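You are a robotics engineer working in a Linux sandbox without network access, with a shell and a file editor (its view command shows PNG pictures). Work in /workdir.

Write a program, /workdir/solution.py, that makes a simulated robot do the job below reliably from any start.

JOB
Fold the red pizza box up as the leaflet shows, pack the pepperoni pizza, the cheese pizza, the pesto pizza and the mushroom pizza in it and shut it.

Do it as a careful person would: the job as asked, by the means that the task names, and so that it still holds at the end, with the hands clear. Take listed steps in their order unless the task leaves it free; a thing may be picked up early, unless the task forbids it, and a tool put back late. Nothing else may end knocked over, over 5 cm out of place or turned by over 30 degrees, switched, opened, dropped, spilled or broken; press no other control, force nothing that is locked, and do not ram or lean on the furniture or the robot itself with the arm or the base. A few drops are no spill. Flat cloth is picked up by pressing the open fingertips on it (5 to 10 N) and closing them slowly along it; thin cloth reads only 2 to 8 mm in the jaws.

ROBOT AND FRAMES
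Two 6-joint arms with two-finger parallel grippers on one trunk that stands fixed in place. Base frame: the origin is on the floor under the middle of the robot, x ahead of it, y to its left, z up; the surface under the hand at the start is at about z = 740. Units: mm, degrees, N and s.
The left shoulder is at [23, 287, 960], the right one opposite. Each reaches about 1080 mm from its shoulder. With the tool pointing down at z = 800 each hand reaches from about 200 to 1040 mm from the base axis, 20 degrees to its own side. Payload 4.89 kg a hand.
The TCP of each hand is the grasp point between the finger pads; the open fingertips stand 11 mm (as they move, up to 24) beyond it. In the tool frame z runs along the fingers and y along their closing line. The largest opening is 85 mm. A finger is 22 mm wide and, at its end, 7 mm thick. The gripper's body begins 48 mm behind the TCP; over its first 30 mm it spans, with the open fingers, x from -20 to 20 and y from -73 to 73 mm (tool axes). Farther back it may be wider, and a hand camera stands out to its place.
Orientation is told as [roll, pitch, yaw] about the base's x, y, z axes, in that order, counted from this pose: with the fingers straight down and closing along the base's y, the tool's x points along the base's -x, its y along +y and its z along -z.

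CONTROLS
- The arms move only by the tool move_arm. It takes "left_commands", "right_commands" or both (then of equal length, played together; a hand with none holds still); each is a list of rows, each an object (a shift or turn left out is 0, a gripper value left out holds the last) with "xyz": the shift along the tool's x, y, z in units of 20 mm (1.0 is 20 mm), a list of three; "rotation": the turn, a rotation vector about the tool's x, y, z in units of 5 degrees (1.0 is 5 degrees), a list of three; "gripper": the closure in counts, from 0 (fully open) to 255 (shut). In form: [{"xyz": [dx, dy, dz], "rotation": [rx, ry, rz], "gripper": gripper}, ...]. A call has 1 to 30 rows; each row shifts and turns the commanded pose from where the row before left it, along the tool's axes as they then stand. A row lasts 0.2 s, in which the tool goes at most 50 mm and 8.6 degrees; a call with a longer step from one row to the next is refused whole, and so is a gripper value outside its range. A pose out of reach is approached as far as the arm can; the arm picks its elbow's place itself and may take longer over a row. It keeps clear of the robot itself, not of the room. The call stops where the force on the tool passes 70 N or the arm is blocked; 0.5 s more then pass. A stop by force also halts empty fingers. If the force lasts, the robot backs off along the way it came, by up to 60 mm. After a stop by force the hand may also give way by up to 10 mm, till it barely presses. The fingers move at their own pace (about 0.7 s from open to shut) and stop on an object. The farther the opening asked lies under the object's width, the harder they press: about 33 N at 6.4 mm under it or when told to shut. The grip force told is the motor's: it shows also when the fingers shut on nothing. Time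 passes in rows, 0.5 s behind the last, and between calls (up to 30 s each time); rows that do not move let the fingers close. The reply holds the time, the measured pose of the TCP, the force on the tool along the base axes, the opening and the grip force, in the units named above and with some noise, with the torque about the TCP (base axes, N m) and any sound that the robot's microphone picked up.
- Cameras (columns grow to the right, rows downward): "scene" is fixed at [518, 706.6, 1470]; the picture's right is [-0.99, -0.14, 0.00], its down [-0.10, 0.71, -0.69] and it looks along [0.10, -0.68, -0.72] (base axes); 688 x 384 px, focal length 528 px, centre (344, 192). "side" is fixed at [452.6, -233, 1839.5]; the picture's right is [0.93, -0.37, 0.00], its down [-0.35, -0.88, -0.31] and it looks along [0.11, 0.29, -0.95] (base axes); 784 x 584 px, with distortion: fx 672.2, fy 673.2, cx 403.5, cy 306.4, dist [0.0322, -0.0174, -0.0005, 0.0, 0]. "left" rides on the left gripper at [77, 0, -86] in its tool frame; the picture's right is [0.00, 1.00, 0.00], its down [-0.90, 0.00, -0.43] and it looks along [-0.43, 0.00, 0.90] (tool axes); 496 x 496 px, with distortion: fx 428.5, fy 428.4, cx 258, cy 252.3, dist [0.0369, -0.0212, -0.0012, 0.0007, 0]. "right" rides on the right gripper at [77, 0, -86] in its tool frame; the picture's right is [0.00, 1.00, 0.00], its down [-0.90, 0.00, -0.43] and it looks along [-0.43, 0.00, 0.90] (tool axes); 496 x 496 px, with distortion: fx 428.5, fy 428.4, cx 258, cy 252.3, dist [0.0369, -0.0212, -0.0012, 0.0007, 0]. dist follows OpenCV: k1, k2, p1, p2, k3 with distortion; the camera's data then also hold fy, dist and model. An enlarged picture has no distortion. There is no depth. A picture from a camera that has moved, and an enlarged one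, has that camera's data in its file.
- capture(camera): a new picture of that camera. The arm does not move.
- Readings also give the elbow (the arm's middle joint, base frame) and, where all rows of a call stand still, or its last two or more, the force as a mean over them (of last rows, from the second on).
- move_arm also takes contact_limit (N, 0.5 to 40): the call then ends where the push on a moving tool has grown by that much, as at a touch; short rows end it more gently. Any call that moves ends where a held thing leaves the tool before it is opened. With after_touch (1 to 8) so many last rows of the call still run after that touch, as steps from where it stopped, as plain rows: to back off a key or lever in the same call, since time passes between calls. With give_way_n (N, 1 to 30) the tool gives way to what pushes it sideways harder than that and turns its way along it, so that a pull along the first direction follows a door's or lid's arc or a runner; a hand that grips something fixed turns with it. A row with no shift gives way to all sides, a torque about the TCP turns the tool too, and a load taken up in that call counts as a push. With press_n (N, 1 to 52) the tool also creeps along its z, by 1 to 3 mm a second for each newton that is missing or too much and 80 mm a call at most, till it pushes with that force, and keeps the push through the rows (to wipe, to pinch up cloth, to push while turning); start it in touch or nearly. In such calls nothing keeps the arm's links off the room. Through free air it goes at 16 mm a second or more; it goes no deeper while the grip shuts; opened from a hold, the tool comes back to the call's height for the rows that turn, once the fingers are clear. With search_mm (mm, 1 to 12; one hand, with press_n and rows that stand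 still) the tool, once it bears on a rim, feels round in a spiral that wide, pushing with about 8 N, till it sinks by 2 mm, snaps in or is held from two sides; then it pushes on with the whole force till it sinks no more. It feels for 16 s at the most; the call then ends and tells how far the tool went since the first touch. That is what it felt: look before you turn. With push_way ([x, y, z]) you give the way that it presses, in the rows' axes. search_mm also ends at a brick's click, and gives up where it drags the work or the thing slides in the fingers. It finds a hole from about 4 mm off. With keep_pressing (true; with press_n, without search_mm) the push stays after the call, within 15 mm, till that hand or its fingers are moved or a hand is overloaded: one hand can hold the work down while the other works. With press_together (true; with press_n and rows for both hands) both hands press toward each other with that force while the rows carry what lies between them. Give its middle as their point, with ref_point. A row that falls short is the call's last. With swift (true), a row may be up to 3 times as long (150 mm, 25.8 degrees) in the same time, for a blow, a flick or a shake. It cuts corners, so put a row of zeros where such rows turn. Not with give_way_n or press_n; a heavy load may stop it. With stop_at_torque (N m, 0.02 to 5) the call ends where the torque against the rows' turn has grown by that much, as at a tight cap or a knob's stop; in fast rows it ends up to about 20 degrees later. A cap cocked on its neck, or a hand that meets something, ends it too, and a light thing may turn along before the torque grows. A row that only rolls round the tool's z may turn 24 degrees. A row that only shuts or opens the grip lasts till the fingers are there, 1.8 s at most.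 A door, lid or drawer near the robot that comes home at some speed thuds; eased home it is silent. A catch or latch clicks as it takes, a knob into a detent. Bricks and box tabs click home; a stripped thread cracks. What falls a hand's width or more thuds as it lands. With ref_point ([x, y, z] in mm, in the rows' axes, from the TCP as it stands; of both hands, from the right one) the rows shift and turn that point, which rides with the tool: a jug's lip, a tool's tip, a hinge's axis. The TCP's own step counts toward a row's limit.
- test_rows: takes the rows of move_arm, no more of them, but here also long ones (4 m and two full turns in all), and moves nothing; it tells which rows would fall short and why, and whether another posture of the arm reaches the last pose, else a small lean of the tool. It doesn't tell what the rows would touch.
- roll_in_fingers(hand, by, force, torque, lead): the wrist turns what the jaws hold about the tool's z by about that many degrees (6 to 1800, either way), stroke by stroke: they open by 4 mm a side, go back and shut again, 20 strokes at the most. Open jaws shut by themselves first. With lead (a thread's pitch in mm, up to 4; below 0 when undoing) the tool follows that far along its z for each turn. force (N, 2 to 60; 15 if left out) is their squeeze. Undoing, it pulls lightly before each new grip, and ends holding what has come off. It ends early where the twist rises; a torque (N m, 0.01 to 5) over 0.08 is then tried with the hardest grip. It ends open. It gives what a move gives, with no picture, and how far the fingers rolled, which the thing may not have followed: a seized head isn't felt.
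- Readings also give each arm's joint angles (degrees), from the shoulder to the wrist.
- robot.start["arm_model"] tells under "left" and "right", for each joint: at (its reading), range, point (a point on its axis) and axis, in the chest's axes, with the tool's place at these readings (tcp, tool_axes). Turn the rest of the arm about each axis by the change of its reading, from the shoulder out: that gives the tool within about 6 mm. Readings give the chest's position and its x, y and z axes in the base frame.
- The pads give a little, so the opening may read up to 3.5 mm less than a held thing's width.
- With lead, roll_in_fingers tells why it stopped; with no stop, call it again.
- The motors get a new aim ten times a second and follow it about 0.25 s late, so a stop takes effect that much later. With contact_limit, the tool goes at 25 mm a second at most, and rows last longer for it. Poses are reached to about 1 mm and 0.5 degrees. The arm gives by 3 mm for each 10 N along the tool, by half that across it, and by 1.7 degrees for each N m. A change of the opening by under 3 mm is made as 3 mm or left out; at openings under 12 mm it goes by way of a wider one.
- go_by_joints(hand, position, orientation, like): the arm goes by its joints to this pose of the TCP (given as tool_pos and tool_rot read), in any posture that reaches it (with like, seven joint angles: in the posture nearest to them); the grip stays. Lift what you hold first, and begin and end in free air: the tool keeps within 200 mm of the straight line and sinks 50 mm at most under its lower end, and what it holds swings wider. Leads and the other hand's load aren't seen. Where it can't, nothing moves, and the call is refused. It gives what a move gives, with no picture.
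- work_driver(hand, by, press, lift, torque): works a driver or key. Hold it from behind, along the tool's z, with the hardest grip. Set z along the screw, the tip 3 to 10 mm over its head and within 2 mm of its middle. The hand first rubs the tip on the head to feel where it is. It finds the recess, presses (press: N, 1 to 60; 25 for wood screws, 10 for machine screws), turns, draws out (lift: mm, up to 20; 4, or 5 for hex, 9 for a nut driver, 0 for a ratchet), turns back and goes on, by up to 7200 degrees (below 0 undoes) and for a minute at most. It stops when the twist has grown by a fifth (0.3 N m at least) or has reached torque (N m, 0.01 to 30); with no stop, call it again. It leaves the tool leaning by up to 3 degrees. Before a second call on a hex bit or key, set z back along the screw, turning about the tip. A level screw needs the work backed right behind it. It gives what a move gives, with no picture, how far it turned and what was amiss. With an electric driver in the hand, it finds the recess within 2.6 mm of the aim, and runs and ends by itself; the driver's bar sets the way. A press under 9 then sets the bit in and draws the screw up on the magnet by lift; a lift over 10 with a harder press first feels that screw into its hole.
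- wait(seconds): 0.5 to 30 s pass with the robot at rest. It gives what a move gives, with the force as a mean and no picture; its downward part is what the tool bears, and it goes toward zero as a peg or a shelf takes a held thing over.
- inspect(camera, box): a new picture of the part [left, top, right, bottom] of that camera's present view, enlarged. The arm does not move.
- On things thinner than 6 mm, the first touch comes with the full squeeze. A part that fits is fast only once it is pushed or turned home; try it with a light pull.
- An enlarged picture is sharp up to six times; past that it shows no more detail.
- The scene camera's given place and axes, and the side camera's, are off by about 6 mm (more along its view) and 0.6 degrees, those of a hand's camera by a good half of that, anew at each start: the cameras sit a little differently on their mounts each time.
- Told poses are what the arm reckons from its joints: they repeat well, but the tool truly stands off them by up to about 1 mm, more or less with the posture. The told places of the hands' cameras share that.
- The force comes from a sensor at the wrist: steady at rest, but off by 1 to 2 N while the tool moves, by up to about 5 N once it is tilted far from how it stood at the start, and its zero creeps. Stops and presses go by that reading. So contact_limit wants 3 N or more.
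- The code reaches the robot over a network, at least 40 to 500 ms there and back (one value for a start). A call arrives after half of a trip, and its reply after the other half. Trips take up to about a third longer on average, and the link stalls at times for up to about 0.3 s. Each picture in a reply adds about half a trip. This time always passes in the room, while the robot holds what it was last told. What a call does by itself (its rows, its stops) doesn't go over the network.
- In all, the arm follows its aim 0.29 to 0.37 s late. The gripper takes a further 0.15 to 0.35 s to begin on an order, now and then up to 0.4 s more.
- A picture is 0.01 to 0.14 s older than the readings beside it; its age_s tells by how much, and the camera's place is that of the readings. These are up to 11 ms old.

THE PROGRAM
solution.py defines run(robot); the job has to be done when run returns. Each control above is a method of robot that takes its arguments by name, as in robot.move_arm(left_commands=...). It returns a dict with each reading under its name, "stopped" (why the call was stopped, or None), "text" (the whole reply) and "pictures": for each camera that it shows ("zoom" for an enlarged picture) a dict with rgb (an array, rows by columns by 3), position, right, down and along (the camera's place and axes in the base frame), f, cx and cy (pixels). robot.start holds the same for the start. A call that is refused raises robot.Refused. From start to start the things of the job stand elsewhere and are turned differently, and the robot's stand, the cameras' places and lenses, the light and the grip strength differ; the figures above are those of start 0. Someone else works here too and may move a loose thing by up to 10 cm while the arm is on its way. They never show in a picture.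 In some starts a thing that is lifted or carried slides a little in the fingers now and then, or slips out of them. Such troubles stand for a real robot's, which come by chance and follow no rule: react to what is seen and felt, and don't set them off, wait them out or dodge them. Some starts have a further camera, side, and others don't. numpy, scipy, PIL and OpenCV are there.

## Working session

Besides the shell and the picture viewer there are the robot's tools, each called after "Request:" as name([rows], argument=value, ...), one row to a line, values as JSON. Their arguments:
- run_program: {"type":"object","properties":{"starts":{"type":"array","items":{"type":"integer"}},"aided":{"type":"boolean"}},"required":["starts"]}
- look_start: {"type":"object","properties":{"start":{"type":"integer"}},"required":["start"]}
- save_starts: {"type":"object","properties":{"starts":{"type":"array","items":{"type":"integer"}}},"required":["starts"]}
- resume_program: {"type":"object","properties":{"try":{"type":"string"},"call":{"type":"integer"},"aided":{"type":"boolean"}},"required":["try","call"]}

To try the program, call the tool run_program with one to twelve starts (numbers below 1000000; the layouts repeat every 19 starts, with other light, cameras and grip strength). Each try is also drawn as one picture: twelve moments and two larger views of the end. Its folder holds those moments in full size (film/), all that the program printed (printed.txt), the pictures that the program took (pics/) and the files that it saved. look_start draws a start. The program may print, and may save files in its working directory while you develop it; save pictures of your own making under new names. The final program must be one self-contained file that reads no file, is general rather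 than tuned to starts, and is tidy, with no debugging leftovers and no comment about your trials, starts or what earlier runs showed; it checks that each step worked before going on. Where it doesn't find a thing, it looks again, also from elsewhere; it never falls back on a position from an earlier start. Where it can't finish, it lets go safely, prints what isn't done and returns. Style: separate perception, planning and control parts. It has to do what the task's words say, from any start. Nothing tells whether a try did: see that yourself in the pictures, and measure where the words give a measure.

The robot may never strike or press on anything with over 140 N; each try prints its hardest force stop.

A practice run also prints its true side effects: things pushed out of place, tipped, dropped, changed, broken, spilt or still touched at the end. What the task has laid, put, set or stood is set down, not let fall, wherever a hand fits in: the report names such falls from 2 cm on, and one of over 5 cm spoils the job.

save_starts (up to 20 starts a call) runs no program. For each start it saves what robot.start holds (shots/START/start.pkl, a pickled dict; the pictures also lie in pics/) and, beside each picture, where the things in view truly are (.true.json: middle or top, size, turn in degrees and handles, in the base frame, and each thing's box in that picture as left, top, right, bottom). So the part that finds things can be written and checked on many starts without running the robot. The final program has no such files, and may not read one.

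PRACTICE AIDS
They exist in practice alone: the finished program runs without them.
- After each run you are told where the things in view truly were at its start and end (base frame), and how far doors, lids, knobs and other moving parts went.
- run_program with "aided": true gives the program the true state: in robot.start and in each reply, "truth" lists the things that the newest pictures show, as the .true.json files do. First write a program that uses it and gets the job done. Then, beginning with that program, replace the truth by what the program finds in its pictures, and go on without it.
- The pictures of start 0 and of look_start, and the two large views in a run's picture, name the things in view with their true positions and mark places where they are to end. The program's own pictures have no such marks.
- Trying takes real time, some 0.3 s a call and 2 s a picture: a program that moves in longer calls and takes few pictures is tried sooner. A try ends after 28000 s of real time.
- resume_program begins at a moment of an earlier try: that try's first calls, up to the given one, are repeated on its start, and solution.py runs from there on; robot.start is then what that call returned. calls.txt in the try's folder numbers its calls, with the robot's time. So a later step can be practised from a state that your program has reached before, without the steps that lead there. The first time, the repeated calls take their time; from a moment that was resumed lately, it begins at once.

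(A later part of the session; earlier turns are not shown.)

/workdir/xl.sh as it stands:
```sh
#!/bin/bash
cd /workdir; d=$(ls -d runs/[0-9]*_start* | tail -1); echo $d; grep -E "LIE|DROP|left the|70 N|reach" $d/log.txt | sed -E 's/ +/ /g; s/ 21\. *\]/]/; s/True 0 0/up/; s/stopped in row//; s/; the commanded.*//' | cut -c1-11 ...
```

```bash
cd /workdir && ./xl.sh
```

```text
runs/073_start17
LIE pepperoni [ 169.8 -483.9] up true [ 170.9 -483.5 13. ] 0
DROPPED pepperoni -82 0
LIE pepperoni [ 28.5 -78.8] up true [ 31.2 -80.7 52. ] 0
LIE pepperoni [ 30.4 -66.8] False 90 0 true [ 31.5 -66.8 29. ] 90
 #  18 (right hand): the held thing left the tool
LIE pepperoni [ -0.6 -170.1] up true [ -0.5 -168.9 8. ] 0
DROPPED pepperoni -55 25
LIE pepperoni [ 30.7 -134.8] False 0 0 true [ 28. -133.8 8. ] 180
LIE pepperoni [ 2.2 -149.3] False 0 0 true [ 0.3 -148.3 8. ] 180
LIE pepperoni [ 1.7 -151.] up true [ 0.8 -150.1 8. ] 0
LIE cheese [ 177.2 -395.4] up true [ 178.2 -394. 13. ] 0
DROPPED cheese -35 25
LIE cheese [-29.9 -27.2] False 0 0 true [-29.5 -26.5 11. ] 180
LIE cheese [ 2.1 -149.7] False 0 0 true [ 0.3 -149. 8. ] 180
LIE cheese [ 2. -150.] up true [ 1.3 -150.5 8. ] 0
DROPPED cheese -74 0
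LIE cheese [-30.8 -25.3] False 0 0 true [-31. -24.2 11. ] 180
LIE cheese [ 0.5 -150.1] False 0 0 true [ -1.5 -149. 8. ] 180
LIE cheese [ -0.4 -151.] up true [ -1.4 -151.1 8. ] 0
LIE pesto [ 83.5 -476.] up true [ 83.5 -474.7 13. ] 0
DROPPED pesto -40 25
LIE pesto [ 28.4 -67.8] False 90 0 true [ 30.8 -67.2 29. ] 90
 #  4 (right hand): the held thing left the tool
LIE pesto [ -1.1 -170.8] up true [ -1.6 -170. 8. ] 0
DROPPED pesto -70 0
LIE pesto [ 31.1 -18.9] False 0 0 true [ 31.2 -18.3 11. ] 180
LIE pesto [ 1. -150.8] False 0 0 true [ -0.3 -150.2 8. ] 180
LIE pesto [ 1.2 -152.] up true [ 0.3 -152. 8. ] 0
LIE mushroom [ 88.6 -386.2] up true [ 88.7 -385.9 13. ] 0
DROPPED mushroom -50 25
LIE mushroom [-32. -67.] False 90 0 true [-30.5 -67. 29. ] 90
LIE mushroom [ 0. -169.9] up true [ -0.4 -169.7 8. ] 0
DROPPED mushroom -62 10
LIE mushroom [-33.9 -66.1] False 90 0 true [-31.8 -66.8 29. ] 90
LIE mushroom [ 2.6 -171.3] up true [ 1.9 -170.9 8. ] 0
The box is folded, packed and shut.
```

```bash
cd /workdir && grep -A26 "LIE pepperoni \[ *28.5" runs/073_start17/log.txt | cut -c1-140; grep -A14 "LIE pesto \[ *28.4" runs/073_start17/log.txt | cut -c1-140
```

```text
LIE pepperoni [ 28.5 -78.8  21. ] True 0 0 true [ 31.2 -80.7  52. ] 0
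   304 pick r [ 29.3 -78.7  36.2] [-4.3 -2.3 27.3] 70.4 12.0  pep [  2.3  11.1 -31.2] box [-0.1  0.9] -0.3
   # stopped in row 3 (right hand): the force on the tool changed by as much as was asked; the commanded pose now lies on the row's line, as
   305 touch r [ 29.4 -79.   37.5] [-0.2  0.9  6.8] 67.1 1.2  pep [  2.8  11.1 -32.5] box [0.1 1.1] -0.1
   306 pick r [ 29.1 -78.9  37.5] [-0.9  1.1  6.7] 67.1 1.4  pep [  3.3  11.1 -32.5] box [0.1 1.1] -0.1
   307 leave_pizza r [ 29.1 -78.9  37.5] [-0.9  1.1  6.8] 67.1 1.0  box [0.1 1.1] -0.1
   308 leave_pizza r [ 28.5 -79.4 105.5] [-1.1 -0.2  0.7] 66.9 0.0  box [-0.1  0.9] -0.3
 FIT look err [-0.3 -0.9] 0.3  sp [0.2 0.1 0.1] [118] 
LIE pepperoni [ 30.4 -66.8  21. ] False 90 0 true [ 31.5 -66.8  29. ] 90
   # stopped in row 18 (right hand): the held thing left the tool; the commanded pose is now the measured one
   315 pick r [ 28.9 -66.7  26.4] [-1.4 -0.2  5.2] 68.0 0.0 {'iw': 87, 'wt': 92} pep [  2.4  -1.  -21.4] box [ 0.3 -0.9] -0.1
   316 touch r [ 30.6 -65.5   7.5] [-1.1 -0.5  0.8] 68.0 0.0  pep [ 0.7 -2.2 -2.5] box [ 0.3 -0.9] -0.1
   317 pick r [ 30.5 -65.6   7.5] [-1.3 -0.6  0.8] 56.1 0.0  pep [-0.2 -2.1 -2.5] box [ 0.3 -0.9] -0.1
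   318 pick r [ 30.9 -65.6   7.6] [-1.3 -0.7  0.8] 51.7 17.3  pep [-0.2 -2.1 -2.6] box [-0.1 -0.9] -0.1
   319 carry r [ 30.6 -65.8  60.7] [-1.3  0.   0.2] 51.7 17.3  pep [-0.9 -1.9 -2.7] box [-0.1 -0.9] -0.1
   320 carry r [   0.7 -149.3   62. ] [-1.1  0.   0. ] 51.7 17.4  pep [-0.2 -1.7 -3. ] box [-0.1 -0.9] -0.1
   321 carry r [   1.1 -144.3   31. ] [ 0.   0.3 -0.7] 51.7 17.6  pep [-0.5  0.7 -2.4] box [-0.1 -0.9] -0.1
   # stopped in row 17 (right hand): the force on the tool changed by as much as was asked; the commanded pose now lies on the row's line, a
   322 touch r [   0.2 -143.7   10.4] [-0.  -0.1  1.5] 51.7 17.5  pep [-0.6  1.1 -2.8] box [-0.1 -0.9] -0.1
   323 leave_pizza r [   0.1 -143.7   10.4] [-0.2  0.2  0.6] 64.5 0.1  box [-0.1 -0.9] -0.1
   324 leave_pizza r [   0.5 -142.5   79.8] [-0.3  0.1 -0.3] 64.5 0.1  box [-0.1 -0.9] -0.1
 FIT look err [-0.4 -1.1] 0.2  sp [0.2 0.1 0.1] [126] 
LIE pepperoni [  -0.6 -170.1   21. ] True 0 0 true [  -0.5 -168.9    8. ] 0
   331 pick r [  -0.2 -170.6   21.4] [-0.6 -0.4  0.5] 68.4 0.1  pep [ -0.2   0.6 -37.4] box [0.3 1.1] -0.2
   332 touch r [  -0.3 -170.7   -0.8] [-0.8 -0.2  0.8] 68.4 0.1  pep [ -0.1   0.7 -15.2] box [0.3 1.1] -0.2
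   333 pick r [  -0.2 -170.7   -0.8] [-1.  -0.3  0.6] 56.3 0.0  pep [ -0.2   0.7 -15.2] box [0.3 1.1] -0.2
   334 pick r [  -0.2 -170.7   -0.8] [-1.  -0.3  0.7] 51.7 17.8  pep [ -0.2   0.7 -15.2] box [0.3 1.1] -0.2
LIE pesto [ 28.4 -67.8  21. ] False 90 0 true [ 30.8 -67.2  29. ] 90
   557 pick r [ 28.1 -68.2  33.7] [-2.8 -0.8 10.4] 69.5 4.2 {'wt': 94} pes [  2.7   0.3 -28.7] box [0.2 0.8] -0.3
   # stopped in row 4 (right hand): the held thing left the tool; the commanded pose is now the measured one
   559 touch r [ 27.4 -66.7   7. ] [-1.  -1.   0.2] 68.4 0.1 {'wt': 93} pes [ 2.4 -1.3 -2. ] box [ 0.6 -1.4] 0.4
   560 pick r [ 28.3 -66.2   6.9] [-1.2 -0.8  0.1] 56.3 0.1  pes [-1.5 -2.4 -1.9] box [ 0.  -1.6] 0.0
   561 pick r [ 27.3 -66.4   6.9] [-1.2 -0.9  0.2] 51.3 17.3  pes [-0.5 -2.4 -1.9] box [ 0.6 -1.6] 0.4
   562 carry r [ 27.2 -66.3  60.6] [-1.1 -0.6 -0.1] 51.3 17.5  pes [-0.4 -2.5 -2.6] box [ 0.6 -1.6] 0.4
   563 carry r [  -1.7 -148.8   62. ] [-1.4 -0.7  0.6] 51.3 17.3  pes [-0.5 -2.  -2. ] box [ 0.6 -1.6] 0.4
   564 carry r [  -1.3 -143.3   31.1] [ 0.3  0.1 -0.7] 51.3 17.6  pes [-0.8  0.  -2.4] box [ 0.6 -1.6] 0.4
   # stopped in row 17 (right hand): the force on the tool changed by as much as was asked; the commanded pose now lies on the row's line, a
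   565 touch r [  -1.4 -142.7   10.3] [ 0.2 -0.2  0.6] 51.3 17.6  pes [-0.7  0.3 -2.7] box [ 0.6 -1.6] 0.4
   566 leave_pizza r [  -1.4 -142.7   10.3] [0.2 0.1 0.1] 64.0 0.0  box [ 0.6 -1.6] 0.4
   567 leave_pizza r [  -2.1 -142.6   79.8] [ 0.4 -0.3 -0.4] 64.0 0.0  box [ 0.6 -1.6] 0.4
 FIT look err [-0.6 -0.7] -0.2  sp [0.1 0.2 0.1] [111] 
LIE pesto [  -1.1 -170.8   21. ] True 0 0 true [  -1.6 -170.     8. ] 0
```

```bash
cd /workdir && ls && cat build.sh && wc -l src/*.py && cat src/60_job.py
```

```text
at.sh
build.sh
dev
last.sh
pics
runs
shots
solution.py
src
start0
sum.sh
tools_geom.py
tools_summary.py
xdrop.sh
xl.sh
#!/bin/bash
# build.sh final | build.sh FIRST LAST [STATE]
cd /workdir
python3 - "$@" <<'PY'
import glob,sys
s='\n\n\n'.join(open(f).read().strip('\n') for f in sorted(glob.glob('src/*.py')))+'\n'
if sys.argv[1]!='final':
    s+='\nFIRST,LAST,STATE,FINE=%s,%s,%r,%r\n'%(sys.argv[1],sys.argv[2],(sys.argv+[''])[3],(sys.argv+['',''])[4])+open('dev/wrap.py').read()
compile(s,'solution.py','exec'); open('solution.py','w').write(s)
PY
  100 src/10_geometry.py
   83 src/20_model.py
  296 src/30_vision.py
  398 src/40_planning.py
  170 src/50_control.py
  651 src/60_job.py
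 1698 total
# ======================================================================================
# The job
# ======================================================================================

TRIES = 3
TABLE_HEIGHT = 740.0
SIDES = {"right side": 1, "left side": -1}
WINGS = {"left wing": -1, "right wing": 1}
EAR_FLARE = -10.0       # how the ears stand once their side has been bent over
OPEN_LIDS = [{"back wall": wall, "lid": lid} for wall, lid in ((45, 0), (50, 40), (90, 20), (90, 55))]
PIN_FORCE, LIGHT_PIN_FORCE = 48.0, 30.0


class Job:
    """The steps of the leaflet, each followed by a look or a feel whether it worked."""

    def __init__(self, robot):
        self.arms = Arms(robot)
        self.seats = {hand: np.zeros(6) for hand in HANDS}
        self.table = TABLE_HEIGHT
        self.box = None
        self.views = []         # the views of the last look at the box
        self.pizzas = {}        # where each pizza was last seen or held
        self.astray = None      # the pizza that was reached for and is not yet set in its place
        self.carrying = False
        self.pins = {}          # the hands that press on the box, and the y at which they do

    @property
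    def frame(self):
        return self.box.frame

    # ---- looking ----------------------------------------------------------------------

    def view(self, hand, pose=None):
        if pose is not None:
            self.arms.move(hand, [pose])
        return View(self.arms.picture(hand), self.seats[hand])

    def park(self, hand):
        self.arms.move(hand, [PARKED[hand]])

    def survey(self):
        """Finds the flat blank and charts the table around it."""
        views = []
        for spots in SURVEYS:
            self.arms.move_together({hand: [view_from(hand, vec(*spot, self.table), 600.0, tilt=10.0)]
                                     for hand, spot in zip(HANDS, spots)})
            views += [self.view(hand) for hand in HANDS]
            chart = TableMap(views, self.table)
            self.box, seen = chart.find_blank()
            if seen > 0.75 and len(views) > len(HANDS):
                return chart
        raise Trouble("the flat box is not to be seen")

    def learn_seat(self, hand):
        """Fits the flat blank and the seat of the hand's camera to views from all round."""
        views = [self.view(hand, view_from(hand, self.frame.to_base((0, y, 0)), distance, yaw, tilt))
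                 for y, distance, yaw, tilt in SEAT_VIEWS]
        fit = fit_box(views, rough_fit(views[2:3], self.box), learn_seat=True)
        if min(fit.support) < 25 or sum(fit.support) < 400:
            return False
        self.box, self.seats[hand] = fit.box, fit.seat
        return True

    def look(self, hand, y, creases=(), distance=380.0, tilt=15.0, loose=True, guesses=()):
        """Brings the bends of these creases, and the place of a loose box, up to date.

        guesses are sets of bends to try besides the noted ones.
        """
        views = []
        for shift, yaw, more in ((0, 0, 0), (30, -25, -15), (-20, 25, 10)):
            target = self.frame.to_base((0, y + OWN_SIDE[hand] * shift, 0))
            views.append(self.view(hand, view_from(hand, target, distance, self.frame.yaw + yaw, tilt + more)))
            rough = max((rough_fit(views, Box(self.frame, {**self.box.bends, **guess}), creases, loose)
                         for guess in ({}, *guesses)), key=lambda box: agreement(views, box))
            fit = fit_box(views, rough, creases, loose)
            if (max(fit.support) > 40 or sum(fit.support) > 55) and fit.spread[:3].max() < 0.6:
                seen = {name: fit.box.bends[name] for name, spread in zip(creases, fit.spread[3:]) if spread < 10.0}
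                self.box, self.views = Box(fit.box.frame, {**self.box.bends, **seen}), views
                return
        raise Trouble("the box is not to be made out")

    def looks_bent(self, crease, unbent):
        """Whether the last look shows the crease as it is noted rather than at unbent."""
        other = Box(self.frame, {**self.box.bends, crease: unbent})
        return agreement(self.views, self.box) >= agreement(self.views, other)

    # ---- pinning ----------------------------------------------------------------------

    def pin(self, hand, y, force):
        """Presses the box's floor onto the table with the hand's shut fingers."""
        arms = self.arms
        arms.move(hand, [pin_pose(self.frame, hand, y, height) for height in (200, 50, 9)])
        arms.zero_force(hand)
        self.pins[hand] = y
        if not arms.touch(hand, pin_pose(self.frame, hand, y, -5), 4.0):
            raise Trouble("the box's floor was not felt")
        arms.bear(hand, force * Z)

    def unpin(self, hand):
        self.arms.unload(hand)
        y = self.pins.pop(hand)
        self.arms.move(hand, [pin_pose(self.frame, hand, y, height) for height in (25, 70, 200)])
        self.park(hand)

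    # ---- laying the blank ready -------------------------------------------------------

    def lay_ready(self):
        """Slides the blank to lie across the table with its lid to the left."""
        failed = []
        for _ in range(3 * TRIES):
            chart = self.survey()
            self.park("right")
            if not self.learn_seat("left"):
                continue
            plan = plan_slide(chart.room(self.box), self.frame, [cage for cage in CAGES if cage not in failed])
            if plan is None:
                failed = []
            elif not self.reach_over(plan.cage):
                continue
            elif not self.slide(plan.cage, plan.route):
                failed.append(plan.cage)
            elif not plan.whole:
                failed = []
            elif self.lies_ready():
                return
        raise Trouble("the flat box could not be laid ready")

    def lead(self, cage, frames, out, up, **options):
        self.arms.move_together({hand: [cage_pose(frame, hand, cage, out, up) for frame in frames]
                                 for hand in HANDS}, **options)

    def reach_over(self, cage):
        """Brings the hands over the cage's corners, if the blank still lies where it was seen."""
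        for hand in HANDS:
            self.arms.move(hand, [within_reach(hand, cage_pose(self.frame, hand, cage, 1, 200)),
                                  cage_pose(self.frame, hand, cage, 1, 60)])
        fit = fit_box([self.view("left")], self.box)
        if fit.support[0] > 15 and np.linalg.norm(fit.box.frame.origin - self.frame.origin) < 6.0:
            return True
        self.lead(cage, [self.frame], 1, 150)
        return False

    def slide(self, cage, route):
        """Leads the caged blank along route; tells whether the fingers found the table and got there."""
        arms, start = self.arms, self.frame
        self.lead(cage, [start], 1, 12)
        for hand in HANDS:
            arms.touch(hand, cage_pose(start, hand, cage, 1, -8))
        arrived = all(arms.point(hand, fingertip())[2] > self.table - 3.0 for hand in HANDS)
        if arrived:
            try:
                self.lead(cage, [start] + route, 0, 0, step=CREEP)
                self.box = Box(route[-1])
                self.lead(cage, [self.frame], 0.5, 4, step=CREEP, settle=0)
            except Trouble:
                arrived = False
        arms.move_together({hand: [lifted(hand, arms.aim[hand], self.table + 170.0)] for hand in HANDS})
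        return arrived

    def lies_ready(self):
        """Looks the blank over with each hand in turn; tells whether it lies straight."""
        for hand, other in (("right", "left"), ("left", "right")):
            self.park(other)
            if not self.learn_seat(hand):
                return False
        return abs(wrap(self.frame.yaw)) < 6.0

    # ---- folding ----------------------------------------------------------------------

    def lift(self, hand, lift, thrust, angle):
        """Raises a flat panel by its edge; returns the load that the finger bore at the end."""
        arms = self.arms
        arms.move(hand, [lift.beside(6, 90), lift.beside(6, 6)])
        arms.zero_force(hand)
        arms.touch(hand, lift.beside(6, -4))
        arms.move(hand, [arms.against(hand, lift.raised(0), 6.0 * lift.push_back(0) + Z)._replace(step=CREEP)])
        felt = arms.force(hand) @ lift.push_back(0) > 2.0
        lift.edge = lift.edge + (lift.gap(arms.point(hand, lift.corner)) if felt else -3.0) * lift.outward
        arms.move(hand, [arms.against(hand, lift.raised(a), thrust * lift.push_back(a) + (a == 0) * Z)
                         for a in (0, 0, 0, *sweep(0, angle, 4.0))])
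        loaded = arms.force(hand)
        arms.move(hand, [lift.left_off(angle)])
        return np.linalg.norm(loaded - arms.force(hand))

    def fold_sides(self):
        arms = self.arms
        self.pin("right", -28, PIN_FORCE)
        self.look("left", 90)
        for name, s in SIDES.items():
            for attempt in range(TRIES + 1):
                flat = self.box.bends.get(name, 0.0) < 14.0
                if flat and self.lift("left", side_lift(self.frame, s), 16.0 + 3.0 * attempt, 55) < 3.5:
                    self.look("left", 90, [side for side in SIDES if side in self.box.bends or side == name])
                    continue
                beside = [self.frame.place((s * 128, 45, z), DOWN, fingertip(s * FINGER_HALF)) for z in (55, 2)]
                arms.move("left", beside + [side_pose(self.frame, s, a) for a in sweep(16, 156, 6)])
                arms.wait(8.0)
                arms.move("left", [side_pose(self.frame, s, a) for a in sweep(156, 70, 8)]
                          + [self.frame.place((s * 120, 45, 100), DOWN)])
                ears = [name.replace("side", ear) for ear in ("back ear", "front ear")]
                self.box.bends.update({name: 87.0, **dict.fromkeys(ears, EAR_FLARE)})
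                self.look("left", 90, [side for side in SIDES if side in self.box.bends])
                if self.box.bends[name] > 75.0:
                    break
            else:
                raise Trouble("the %s does not stay up" % name)

    def fold_ears(self, hand, end):
        """Bends both ears at one end in so far that they spring back to square."""
        todo = {side.replace("side", "back ear" if end > 0 else "front ear"): s for side, s in SIDES.items()}
        for _ in range(TRIES):
            for name, s in todo.items():
                self.arms.move(hand, [ear_pose(self.frame, s, end, -40, height) for height in (100, 14)]
                               + [ear_pose(self.frame, s, end, a) for a in sweep(-40, 153, 8)])
                self.arms.wait(8.0)
                self.arms.move(hand, [ear_pose(self.frame, s, end, a) for a in sweep(153, 75, 10)]
                               + [ear_pose(self.frame, s, end, 75, 100)])
                self.box.bends[name] = 90.0
            self.look(hand, 85 * end, list(SIDES))
            todo = {name: s for name, s in todo.items() if not self.looks_bent(name, EAR_FLARE)}
            if not todo:
                return
        raise Trouble("an ear does not stay in")

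    def fold_back_ears(self):
        self.arms.bear("right", LIGHT_PIN_FORCE * Z)
        self.fold_ears("left", 1)

    def fold_front_ears(self):
        self.unpin("right")
        self.look("left", 60, list(SIDES))
        self.pin("left", 28, LIGHT_PIN_FORCE)
        self.look("right", -85, list(SIDES))
        self.fold_ears("right", -1)

    def roll_front_wall(self):
        arms = self.arms
        for s in SIDES.values():
            arms.move("right", [side_pose(self.frame, s, a, -45, up) for a, up in
                                ((60, 80), (60, 0), (80, 0), (93, 0), (93, 0), (93, 0), (60, 0), (60, 80))])
        arms.bear("left", PIN_FORCE * Z)
        for attempt in range(TRIES + 1):
            if self.box.bends.get("front wall", 0.0) < 13.0:
                self.lift("right", front_lift(self.frame), 12.0 + 2.0 * attempt, 55)
                arms.move("right", [front_pose(self.frame, -180, 150, 30.0)], settle=0)
                self.box.bends["front wall"] = 20.0
                self.look("right", -110, ["front wall", *SIDES], tilt=0.0, loose=False)
                if self.box.bends["front wall"] < 13.0:
                    continue
            arms.move("right", [front_pose(self.frame, -180, z, 30.0) for z in (100, 10)]
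                      + front_roll_path(self.frame))
            arms.wait(5.0)
            arms.move("right", [front_pose(self.frame, y, z, 10.0) for y, z in ((-35, 40), (-45, 70), (-60, 110))])
            self.box.bends.update({"front wall": 52.0, "wall top": 56.0, "inner wall": 34.0})
            self.look("right", -85, ["front wall", *SIDES], loose=False)
            if self.box.bends["front wall"] > 40.0:
                return
        raise Trouble("the front wall does not stay up")

    def lock_front_wall(self):
        """Pinches the wall's halves together over the ears and presses its tabs home."""
        arms, frame = self.arms, self.frame
        arms.bear("left", LIGHT_PIN_FORCE * Z)
        arms.clicks = 0
        for _ in range(TRIES):
            arms.move("right", [wall_pinch_pose(frame, -125, z, 70, 25) for z in (100, 28)])
            arms.move("right", [wall_pinch_pose(frame, y, z, 70, 25, step=6.0) for y, z in ((-105, 30), (-88, 33))])
            arms.move("right", [wall_pinch_pose(frame, -88, 34, w, 25) for w in (62, 54, 46, 40, 37)])
            arms.move("right", wall_gather_path(frame))
            for z, opening, asked in ((7, 25, 25), (8, 19, 17), (9.5, 15, 11), (11, 11, SHUT), (12, 9.7, SHUT),
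                                      (9, 9.7, SHUT)):
                arms.move("right", [wall_pinch_pose(frame, -87.5, z, opening, asked=asked)], settle=4)
            arms.grip("right", 30.0)
            arms.nudge("right", 90.0 * Z, 40.0)
            for x in (0, -45, 45):
                self.press_wall_top(x)
                if arms.clicks >= 2:
                    self.box.bends.update(dict.fromkeys(["front wall", "wall top", "inner wall", *SIDES], 90.0))
                    return
        raise Trouble("the front wall's tabs did not click home")

    def press_wall_top(self, x):
        above, top = (self.frame.place((x, -81.5, z), DOWN, opening=SHUT) for z in (70, WALL_TOP))
< truncated lines 318-387 >
... 13.0)._replace(opening=asked)], settle=5)
                arms.wait(8.0)
                bend = 96.0 if arms.opening("left") < 15.0 else 75.0
                arms.move("left", [backing(90, opening) for opening in (20, 30, 40, 50, 50, 50)]
                          + [astride(-WING_STRADDLE, -10, 90, 66), astride(40, -10, 90, 66),
                             astride(40, -10, 90, 66, 200)])
            arms.move("left", [self.behind_lid(100 * s)], settle=0)
            self.box.bends[name] = bend
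            slope = self.look_at_lid([wing for wing in WINGS if wing in self.box.bends])
            if self.box.bends[name] > 90.0:
                return
        raise Trouble("the %s does not stay in" % name)

    def fold_wings(self):
        for name, s in WINGS.items():
            self.fold_wing(name, s)

    def fold_flap(self):
        """Creases the flap just enough to go in, so that it stays springy."""
        arms = self.arms
        for _ in range(TRIES):
            frame, slope = self.frame, self.box.bends["back wall"] + self.box.bends["lid"]
            arms.move("left", [self.behind_lid(0)] + [flap_pinch_pose(frame, slope, 0, 70, r) for r in (50, 9)])
            arms.move("left", [flap_pinch_pose(frame, slope, 0)], settle=6)
            if arms.opening("left") > 1.0:
                arms.move("left", [flap_pinch_pose(frame, slope, a) for a in sweep(0, 100, 7)])
                arms.wait(3.0)
                arms.move("left", [flap_pinch_pose(frame, slope, a, raised=0.3 * (100 - a)) for a in sweep(100, 56, 7)]
                          + [flap_pinch_pose(frame, slope, 56, raised=5)])
                self.box.bends["flap"] = 56.0
            bend = self.box.bends.get("flap", 0.0)
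            arms.move("left", [flap_pinch_pose(frame, slope, bend, 30, raised=bend / 11)], settle=4)
            arms.move("left", [flap_pinch_pose(frame, slope, bend, 30, 80, raised=bend / 11)])
            self.look_at_lid(["flap", *WINGS])
            if self.box.bends["flap"] > 35.0:
                return
        raise Trouble("the lid's flap does not stay bent")

    # ---- packing ----------------------------------------------------------------------

    def sight_pizzas(self, spot, distance, span):
        """Looks straight down on a spot and notes the pizzas that lie round it."""
        level = vec(*spot[:2], self.table + TRAY_FLOOR + PIZZA_HEIGHT)
        view = self.view("right", view_from("right", level, distance, tilt=25.0))
        found = find_pizzas(view, level, span)
        self.pizzas.update({name: lie.top for name, lie in found.items()})
        if self.astray and self.astray not in found:
            others = [top for name, top in self.pizzas.items() if name != self.astray]
            perch = vec(*spot[:2], self.table + WALL_TOP + PIZZA_HEIGHT)
            if lie := find_stray(view, level, span, others) or find_pizzas(view, perch, span).get(self.astray):
                found[self.astray], self.pizzas[self.astray] = lie, lie.top
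        return view, found

    def find_pizza(self, name):
        """A close view from straight above the named pizza, and how it lies."""
        spots = [self.frame.to_base((x, y, 0)) for x, y in PIZZA_SEARCH]
        for spot in spots + [None]:
            for _ in range(TRIES):
                if name not in self.pizzas:
                    break
                guess = self.pizzas.pop(name)
                view, found = self.sight_pizzas(guess, 260.0, 130.0)
                if name in found and apart(found[name].top, guess) < (30.0 if found[name].upright else 15.0):
                    return view, found[name]
            if spot is not None:
                self.sight_pizzas(spot, 520.0, 280.0)
        raise Trouble("the %s pizza is not to be seen" % name)

    def in_box(self, points, margin=0.0):
        return np.abs(self.frame.to_local(points)[..., :2]).max(axis=-1) < -INNER_WALL_Y - margin

    def plan_pick(self, name, view, lie, liked, failed):
        """The pizza's top at its true height, and the yaw at which to take it: along its axis if it leans."""
        ground, floor = (("card", CARD) if self.in_box(lie.top) else
                         ("tray", TRAY_FLOOR) if on_tray(view, lie.top) else ("table", 0.0))

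        def is_free(points):
            free = self.in_box(points, 3.0) if ground == "card" else view.shows(ground, points)
            for other in set(self.pizzas) - {name}:
                free &= apart(points, self.pizzas[other]) > PIZZA_WIDTH / 2.0
            return free

        perched = lie.top[2] > self.table + WALL_TOP
        top = lie.top if perched else vec(*lie.top[:2], self.table + floor + PIZZA_HEIGHT)
        if lie.tilt:
            return top + 5.0 * Z, plan_grip(is_free, top, lie.axis - 90.0, (-15, 0, 15), failed)
        return top, plan_grip(is_free, top, self.frame.yaw + liked, range(-90, 90, 10), failed)

    def pick(self, top, yaw):
        """Takes the pizza by its rim; tells whether it is in the fingers."""
        arms = self.arms
        arms.move("right", [pizza_pose(top, yaw, above, PICK_OPENING) for above in (70.0, 22.0)])
        if arms.touch("right", pizza_pose(top, yaw), 5.0, 2.5):
            arms.nudge("right", 0.5 * Z)
        if arms.pose("right").pos[2] < pizza_pose(top, yaw, GRIP_DEPTH - 2.5).pos[2]:
            arms.grip("right", 56.0)
            arms.grip("right", HOLD_OPENING)
            if self.holds_pizza():
                return True
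        self.leave_pizza(PICK_OPENING)
        return False

    def holds_pizza(self):
        self.carrying = -2.0 < self.arms.opening("right") - PIZZA_WIDTH < 3.5
        return self.carrying

    def leave_pizza(self, opening=FREE_OPENING):
        self.arms.grip("right", opening)
        self.carrying = False
        self.arms.nudge("right", 70.0 * Z, 15.0)

    def carry(self, name, path):
        """Follows path for as long as the pizza stays in the fingers; tells whether it did."""
        for pose in path:
            self.arms.move("right", [pose], step=25.0, settle=0)
            self.pizzas[name] = pose.pos
            if not self.holds_pizza():
                self.arms.nudge("right", 70.0 * Z, 20.0)
                return False
        return True

    def lower(self, top, yaw):
        """Lowers the held pizza until it rests; tells whether that is with its top near top."""
        arms = self.arms
        if arms.touch("right", pizza_pose(top, yaw, GRIP_DEPTH), step=3.0):
            return False
        for _ in range(TRIES):
            arms.touch("right", pizza_pose(top, yaw, -2.5))
            if arms.pose("right").pos[2] < pizza_pose(top, yaw, 2.0).pos[2]:
                break
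        return True

    def transfer(self, name, top, yaw):
        """Sets the held pizza down in its place or, if that is blocked, where it was."""
        place = place_of(self.frame, name)
        path = carry_path(self.frame, top, yaw, place, self.in_box(top, 20.0))
        if not self.carry(name, path):
            return
        if self.lower(place, self.frame.yaw + 45.0):
            self.astray = None
            del self.pizzas[name]
        elif self.carry(name, path[::-1]):
            self.lower(top, yaw)
        self.leave_pizza()

    def set_aside(self, name, top, yaw, tilt):
        """Sets the held pizza down before the box, leaning it if it would stay on its rim."""
        at = partial(turning_pose, self.frame, ASIDE)
        lean = -50.0 if tilt > 65 else 0.0
        if self.carry(name, [pizza_pose(vec(*top[:2], self.table + PIZZA_HEIGHT), yaw, HIGH + 5.0),
                             at(HIGH + 13.0, 0), at(35.0, lean)]):
            self.arms.touch("right", at(5.0, lean))
            self.leave_pizza()

    def turn_over(self, name, top):
        """Stands a face-down pizza on its rim, takes a new hold and lays it on its back."""
        arms, at = self.arms, partial(turning_pose, self.frame, self.frame.to_local(top))
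        flat, standing = PIZZA_HEIGHT / 2.0, PIZZA_WIDTH / 2.0
        arms.move("right", [at(height, 35, 1, FREE_OPENING) for height in (120.0, standing)])
        for start, end, flank in ((flat, standing, 1), (standing, flat, -1)):
            arms.move("right", [at(standing, 35, flank)])
            arms.touch("right", at(start, 35, flank), 5.0)
            arms.grip("right", 56.0)
            arms.grip("right", HOLD_OPENING)
            if not self.carry(name, [at(standing + 7.0, lean, flank) for lean in (35, -10, -55)]):
                return
            arms.touch("right", at(end - 3.0, -55, flank))
            arms.grip("right", 58.0)
        self.leave_pizza()

    def move_pizza(self, name, free, failed):
        """Takes the pizza one step on: to its place, or aside if that is taken or its topping is not up."""
        view, lie = self.find_pizza(name)
        if name != self.astray and apart(lie.top, place_of(self.frame, name)) <= OFF_PLACE:
            return
        self.astray = name
        if not lie.upright and not lie.tilt and apart(lie.top, self.frame.to_base(ASIDE)) < 10.0:
            self.turn_over(name, lie.top)
            return
        ready = free and lie.upright
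        top, yaw = self.plan_pick(name, view, lie, 45.0 if ready else -35.0, failed)
        if not self.pick(top, yaw):
            failed.append(yaw)
            return
        failed.clear()
        if ready:
            self.transfer(name, top, yaw)
        else:
            self.set_aside(name, top, yaw, lie.tilt)

    def pack(self):
        """Moves pizzas until each was set down in its place and is seen to lie there."""
        self.park("left")
        self.unpin("right")
        failed = []
        for _ in range(8 * len(PLACES)):
            self.look("right", 20, [], 420.0)
            self.sight_pizzas(self.frame.origin, 260.0, 130.0)
            name, free = next_pizza(self.frame, self.pizzas, self.astray)
            if name is None:
                return
            self.move_pizza(name, free, failed)
        raise Trouble("the %s pizza could not be packed" % name)

    # ---- shutting ---------------------------------------------------------------------

    def swing_lid_over(self):
        """The right hand holds the front wall down while the left one pushes the lid over."""
        arms, frame = self.arms, self.frame
        arms.move("right", [front_hold_pose(frame, y, z) for y, z in ((-130, 160), (-110, 110), (-87.8, 52))])
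        arms.zero_force("right")
        if not arms.touch("right", front_hold_pose(frame, -87.8, 35), 4.0):
            raise Trouble("the front wall was not felt")
        arms.bear("right", 12.0 * Z)
        behind = lid_push_pose(frame, 30, 148)
        arms.move("left", [self.behind_lid(0), behind._replace(pos=behind.pos + frame.axes @ vec(0, 70, 40)), behind]
                  + [lid_push_pose(frame, a, np.interp(a, (95, 145), (148, 85))) for a in sweep(30, 150, 5)])
        arms.unload("right")

    def tuck_flap(self):
        """The right hand takes the lid over and tucks its flap in; the left one backs the box."""
        arms, frame = self.arms, self.frame
        arms.move("right", [front_hold_pose(frame, -135, 110), front_hold_pose(frame, -125, 170)]
                  + [lid_press_pose(frame, gap, 128, 85, off=off) for gap, off in ((30, 50), (30, 5), (24, 0))])
        arms.move("left", [lid_push_pose(frame, 150, 85, 30), back_stop_pose(frame, 110, 80),
                           back_stop_pose(frame, 100, 33)])
        arms.move("right", [lid_press_pose(frame, gap, 128, 85) for gap in (19, 14)])
        arms.move("left", [back_stop_pose(frame, 88.3, 33)], step=5.0)
        arms.move("right", [lid_press_pose(frame, 14, 128, opening, 5) for opening in (75, 66, 58, 58, 58)]
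                  + [flap_tuck_pose(frame, 14, 56)])
        arms.move("right", [flap_tuck_pose(frame, 14, a, 0.13 * (a - 56)) for a in sweep(56, 100, 5)])
        arms.move("right", [flap_tuck_pose(frame, gap, 100, 6.0) for gap in sweep(14, 8, 1)])
        arms.move("left", [back_stop_pose(frame, 92, 33)], step=2.0)
        arms.move("right", [flap_tuck_pose(frame, 8, 100), flap_tuck_pose(frame, 8, 85),
                            lid_press_pose(frame, 8, 135, 64, 0)])

    def press_lid_home(self):
        arms, frame = self.arms, self.frame
        for gap in (5, 2, 0, -1):
            arms.move("right", [lid_press_pose(frame, gap, 135, 64, -6)])
        arms.wait(3.0)
        arms.move("right", [lid_press_pose(frame, 0, 135, 64, -6, off) for off in (10, 120)])
        arms.move("left", [back_stop_pose(frame, 100, 33), back_stop_pose(frame, 150, 150)])
        self.park("left")

    def shut(self):
        for _ in range(TRIES):
            self.look("right", 20, [], 420.0)
            self.swing_lid_over()
            self.tuck_flap()
            self.press_lid_home()
            self.box.bends.update(dict.fromkeys(["back wall", "lid", "flap", *WINGS], 90.0))
            self.arms.wait(5.0)
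            self.look("right", 0, ["back wall", "lid"], 380.0, -20.0, guesses=OPEN_LIDS)
            if self.box.bends["back wall"] + self.box.bends["lid"] > 176.0:
                return
        raise Trouble("the lid does not stay shut")

    def steps(self):
        return [("laying the box ready", self.lay_ready),
                ("folding the sides", self.fold_sides),
                ("folding the back ears", self.fold_back_ears),
                ("folding the front ears", self.fold_front_ears),
                ("rolling the front wall", self.roll_front_wall),
                ("locking the front wall", self.lock_front_wall),
                ("raising the back wall", self.raise_back_wall),
                ("folding the lid's wings", self.fold_wings),
                ("folding the lid's flap", self.fold_flap),
                ("packing the pizzas", self.pack),
                ("shutting the lid", self.shut)]

    def let_go(self):
        """Leaves the work as it stands and takes both hands clear."""
        for hand in HANDS:
            try:
                if hand in self.pins:
                    self.unpin(hand)
                if hand == "right" and self.carrying:
                    pose = self.arms.aim[hand]
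                    self.arms.touch(hand, pose._replace(pos=vec(*pose.pos[:2], self.table + 22.0)))
                    self.leave_pizza()
                self.arms.move(hand, [lifted(hand, self.arms.aim[hand], self.table + 300.0)], step=20.0)
            except (Trouble, self.arms.robot.Refused) as trouble:
                print("The %s hand could not be taken clear: %s." % (hand, trouble))


def run(robot):
    job = Job(robot)
    steps = job.steps()
    for index, (_, step) in enumerate(steps):
        try:
            step()
        except (Trouble, robot.Refused) as trouble:
            print("Not done: %s; %s." % (", ".join(name for name, _ in steps[index:]), trouble))
            break
    else:
        print("The box is folded, packed and shut.")
    job.let_go()
```

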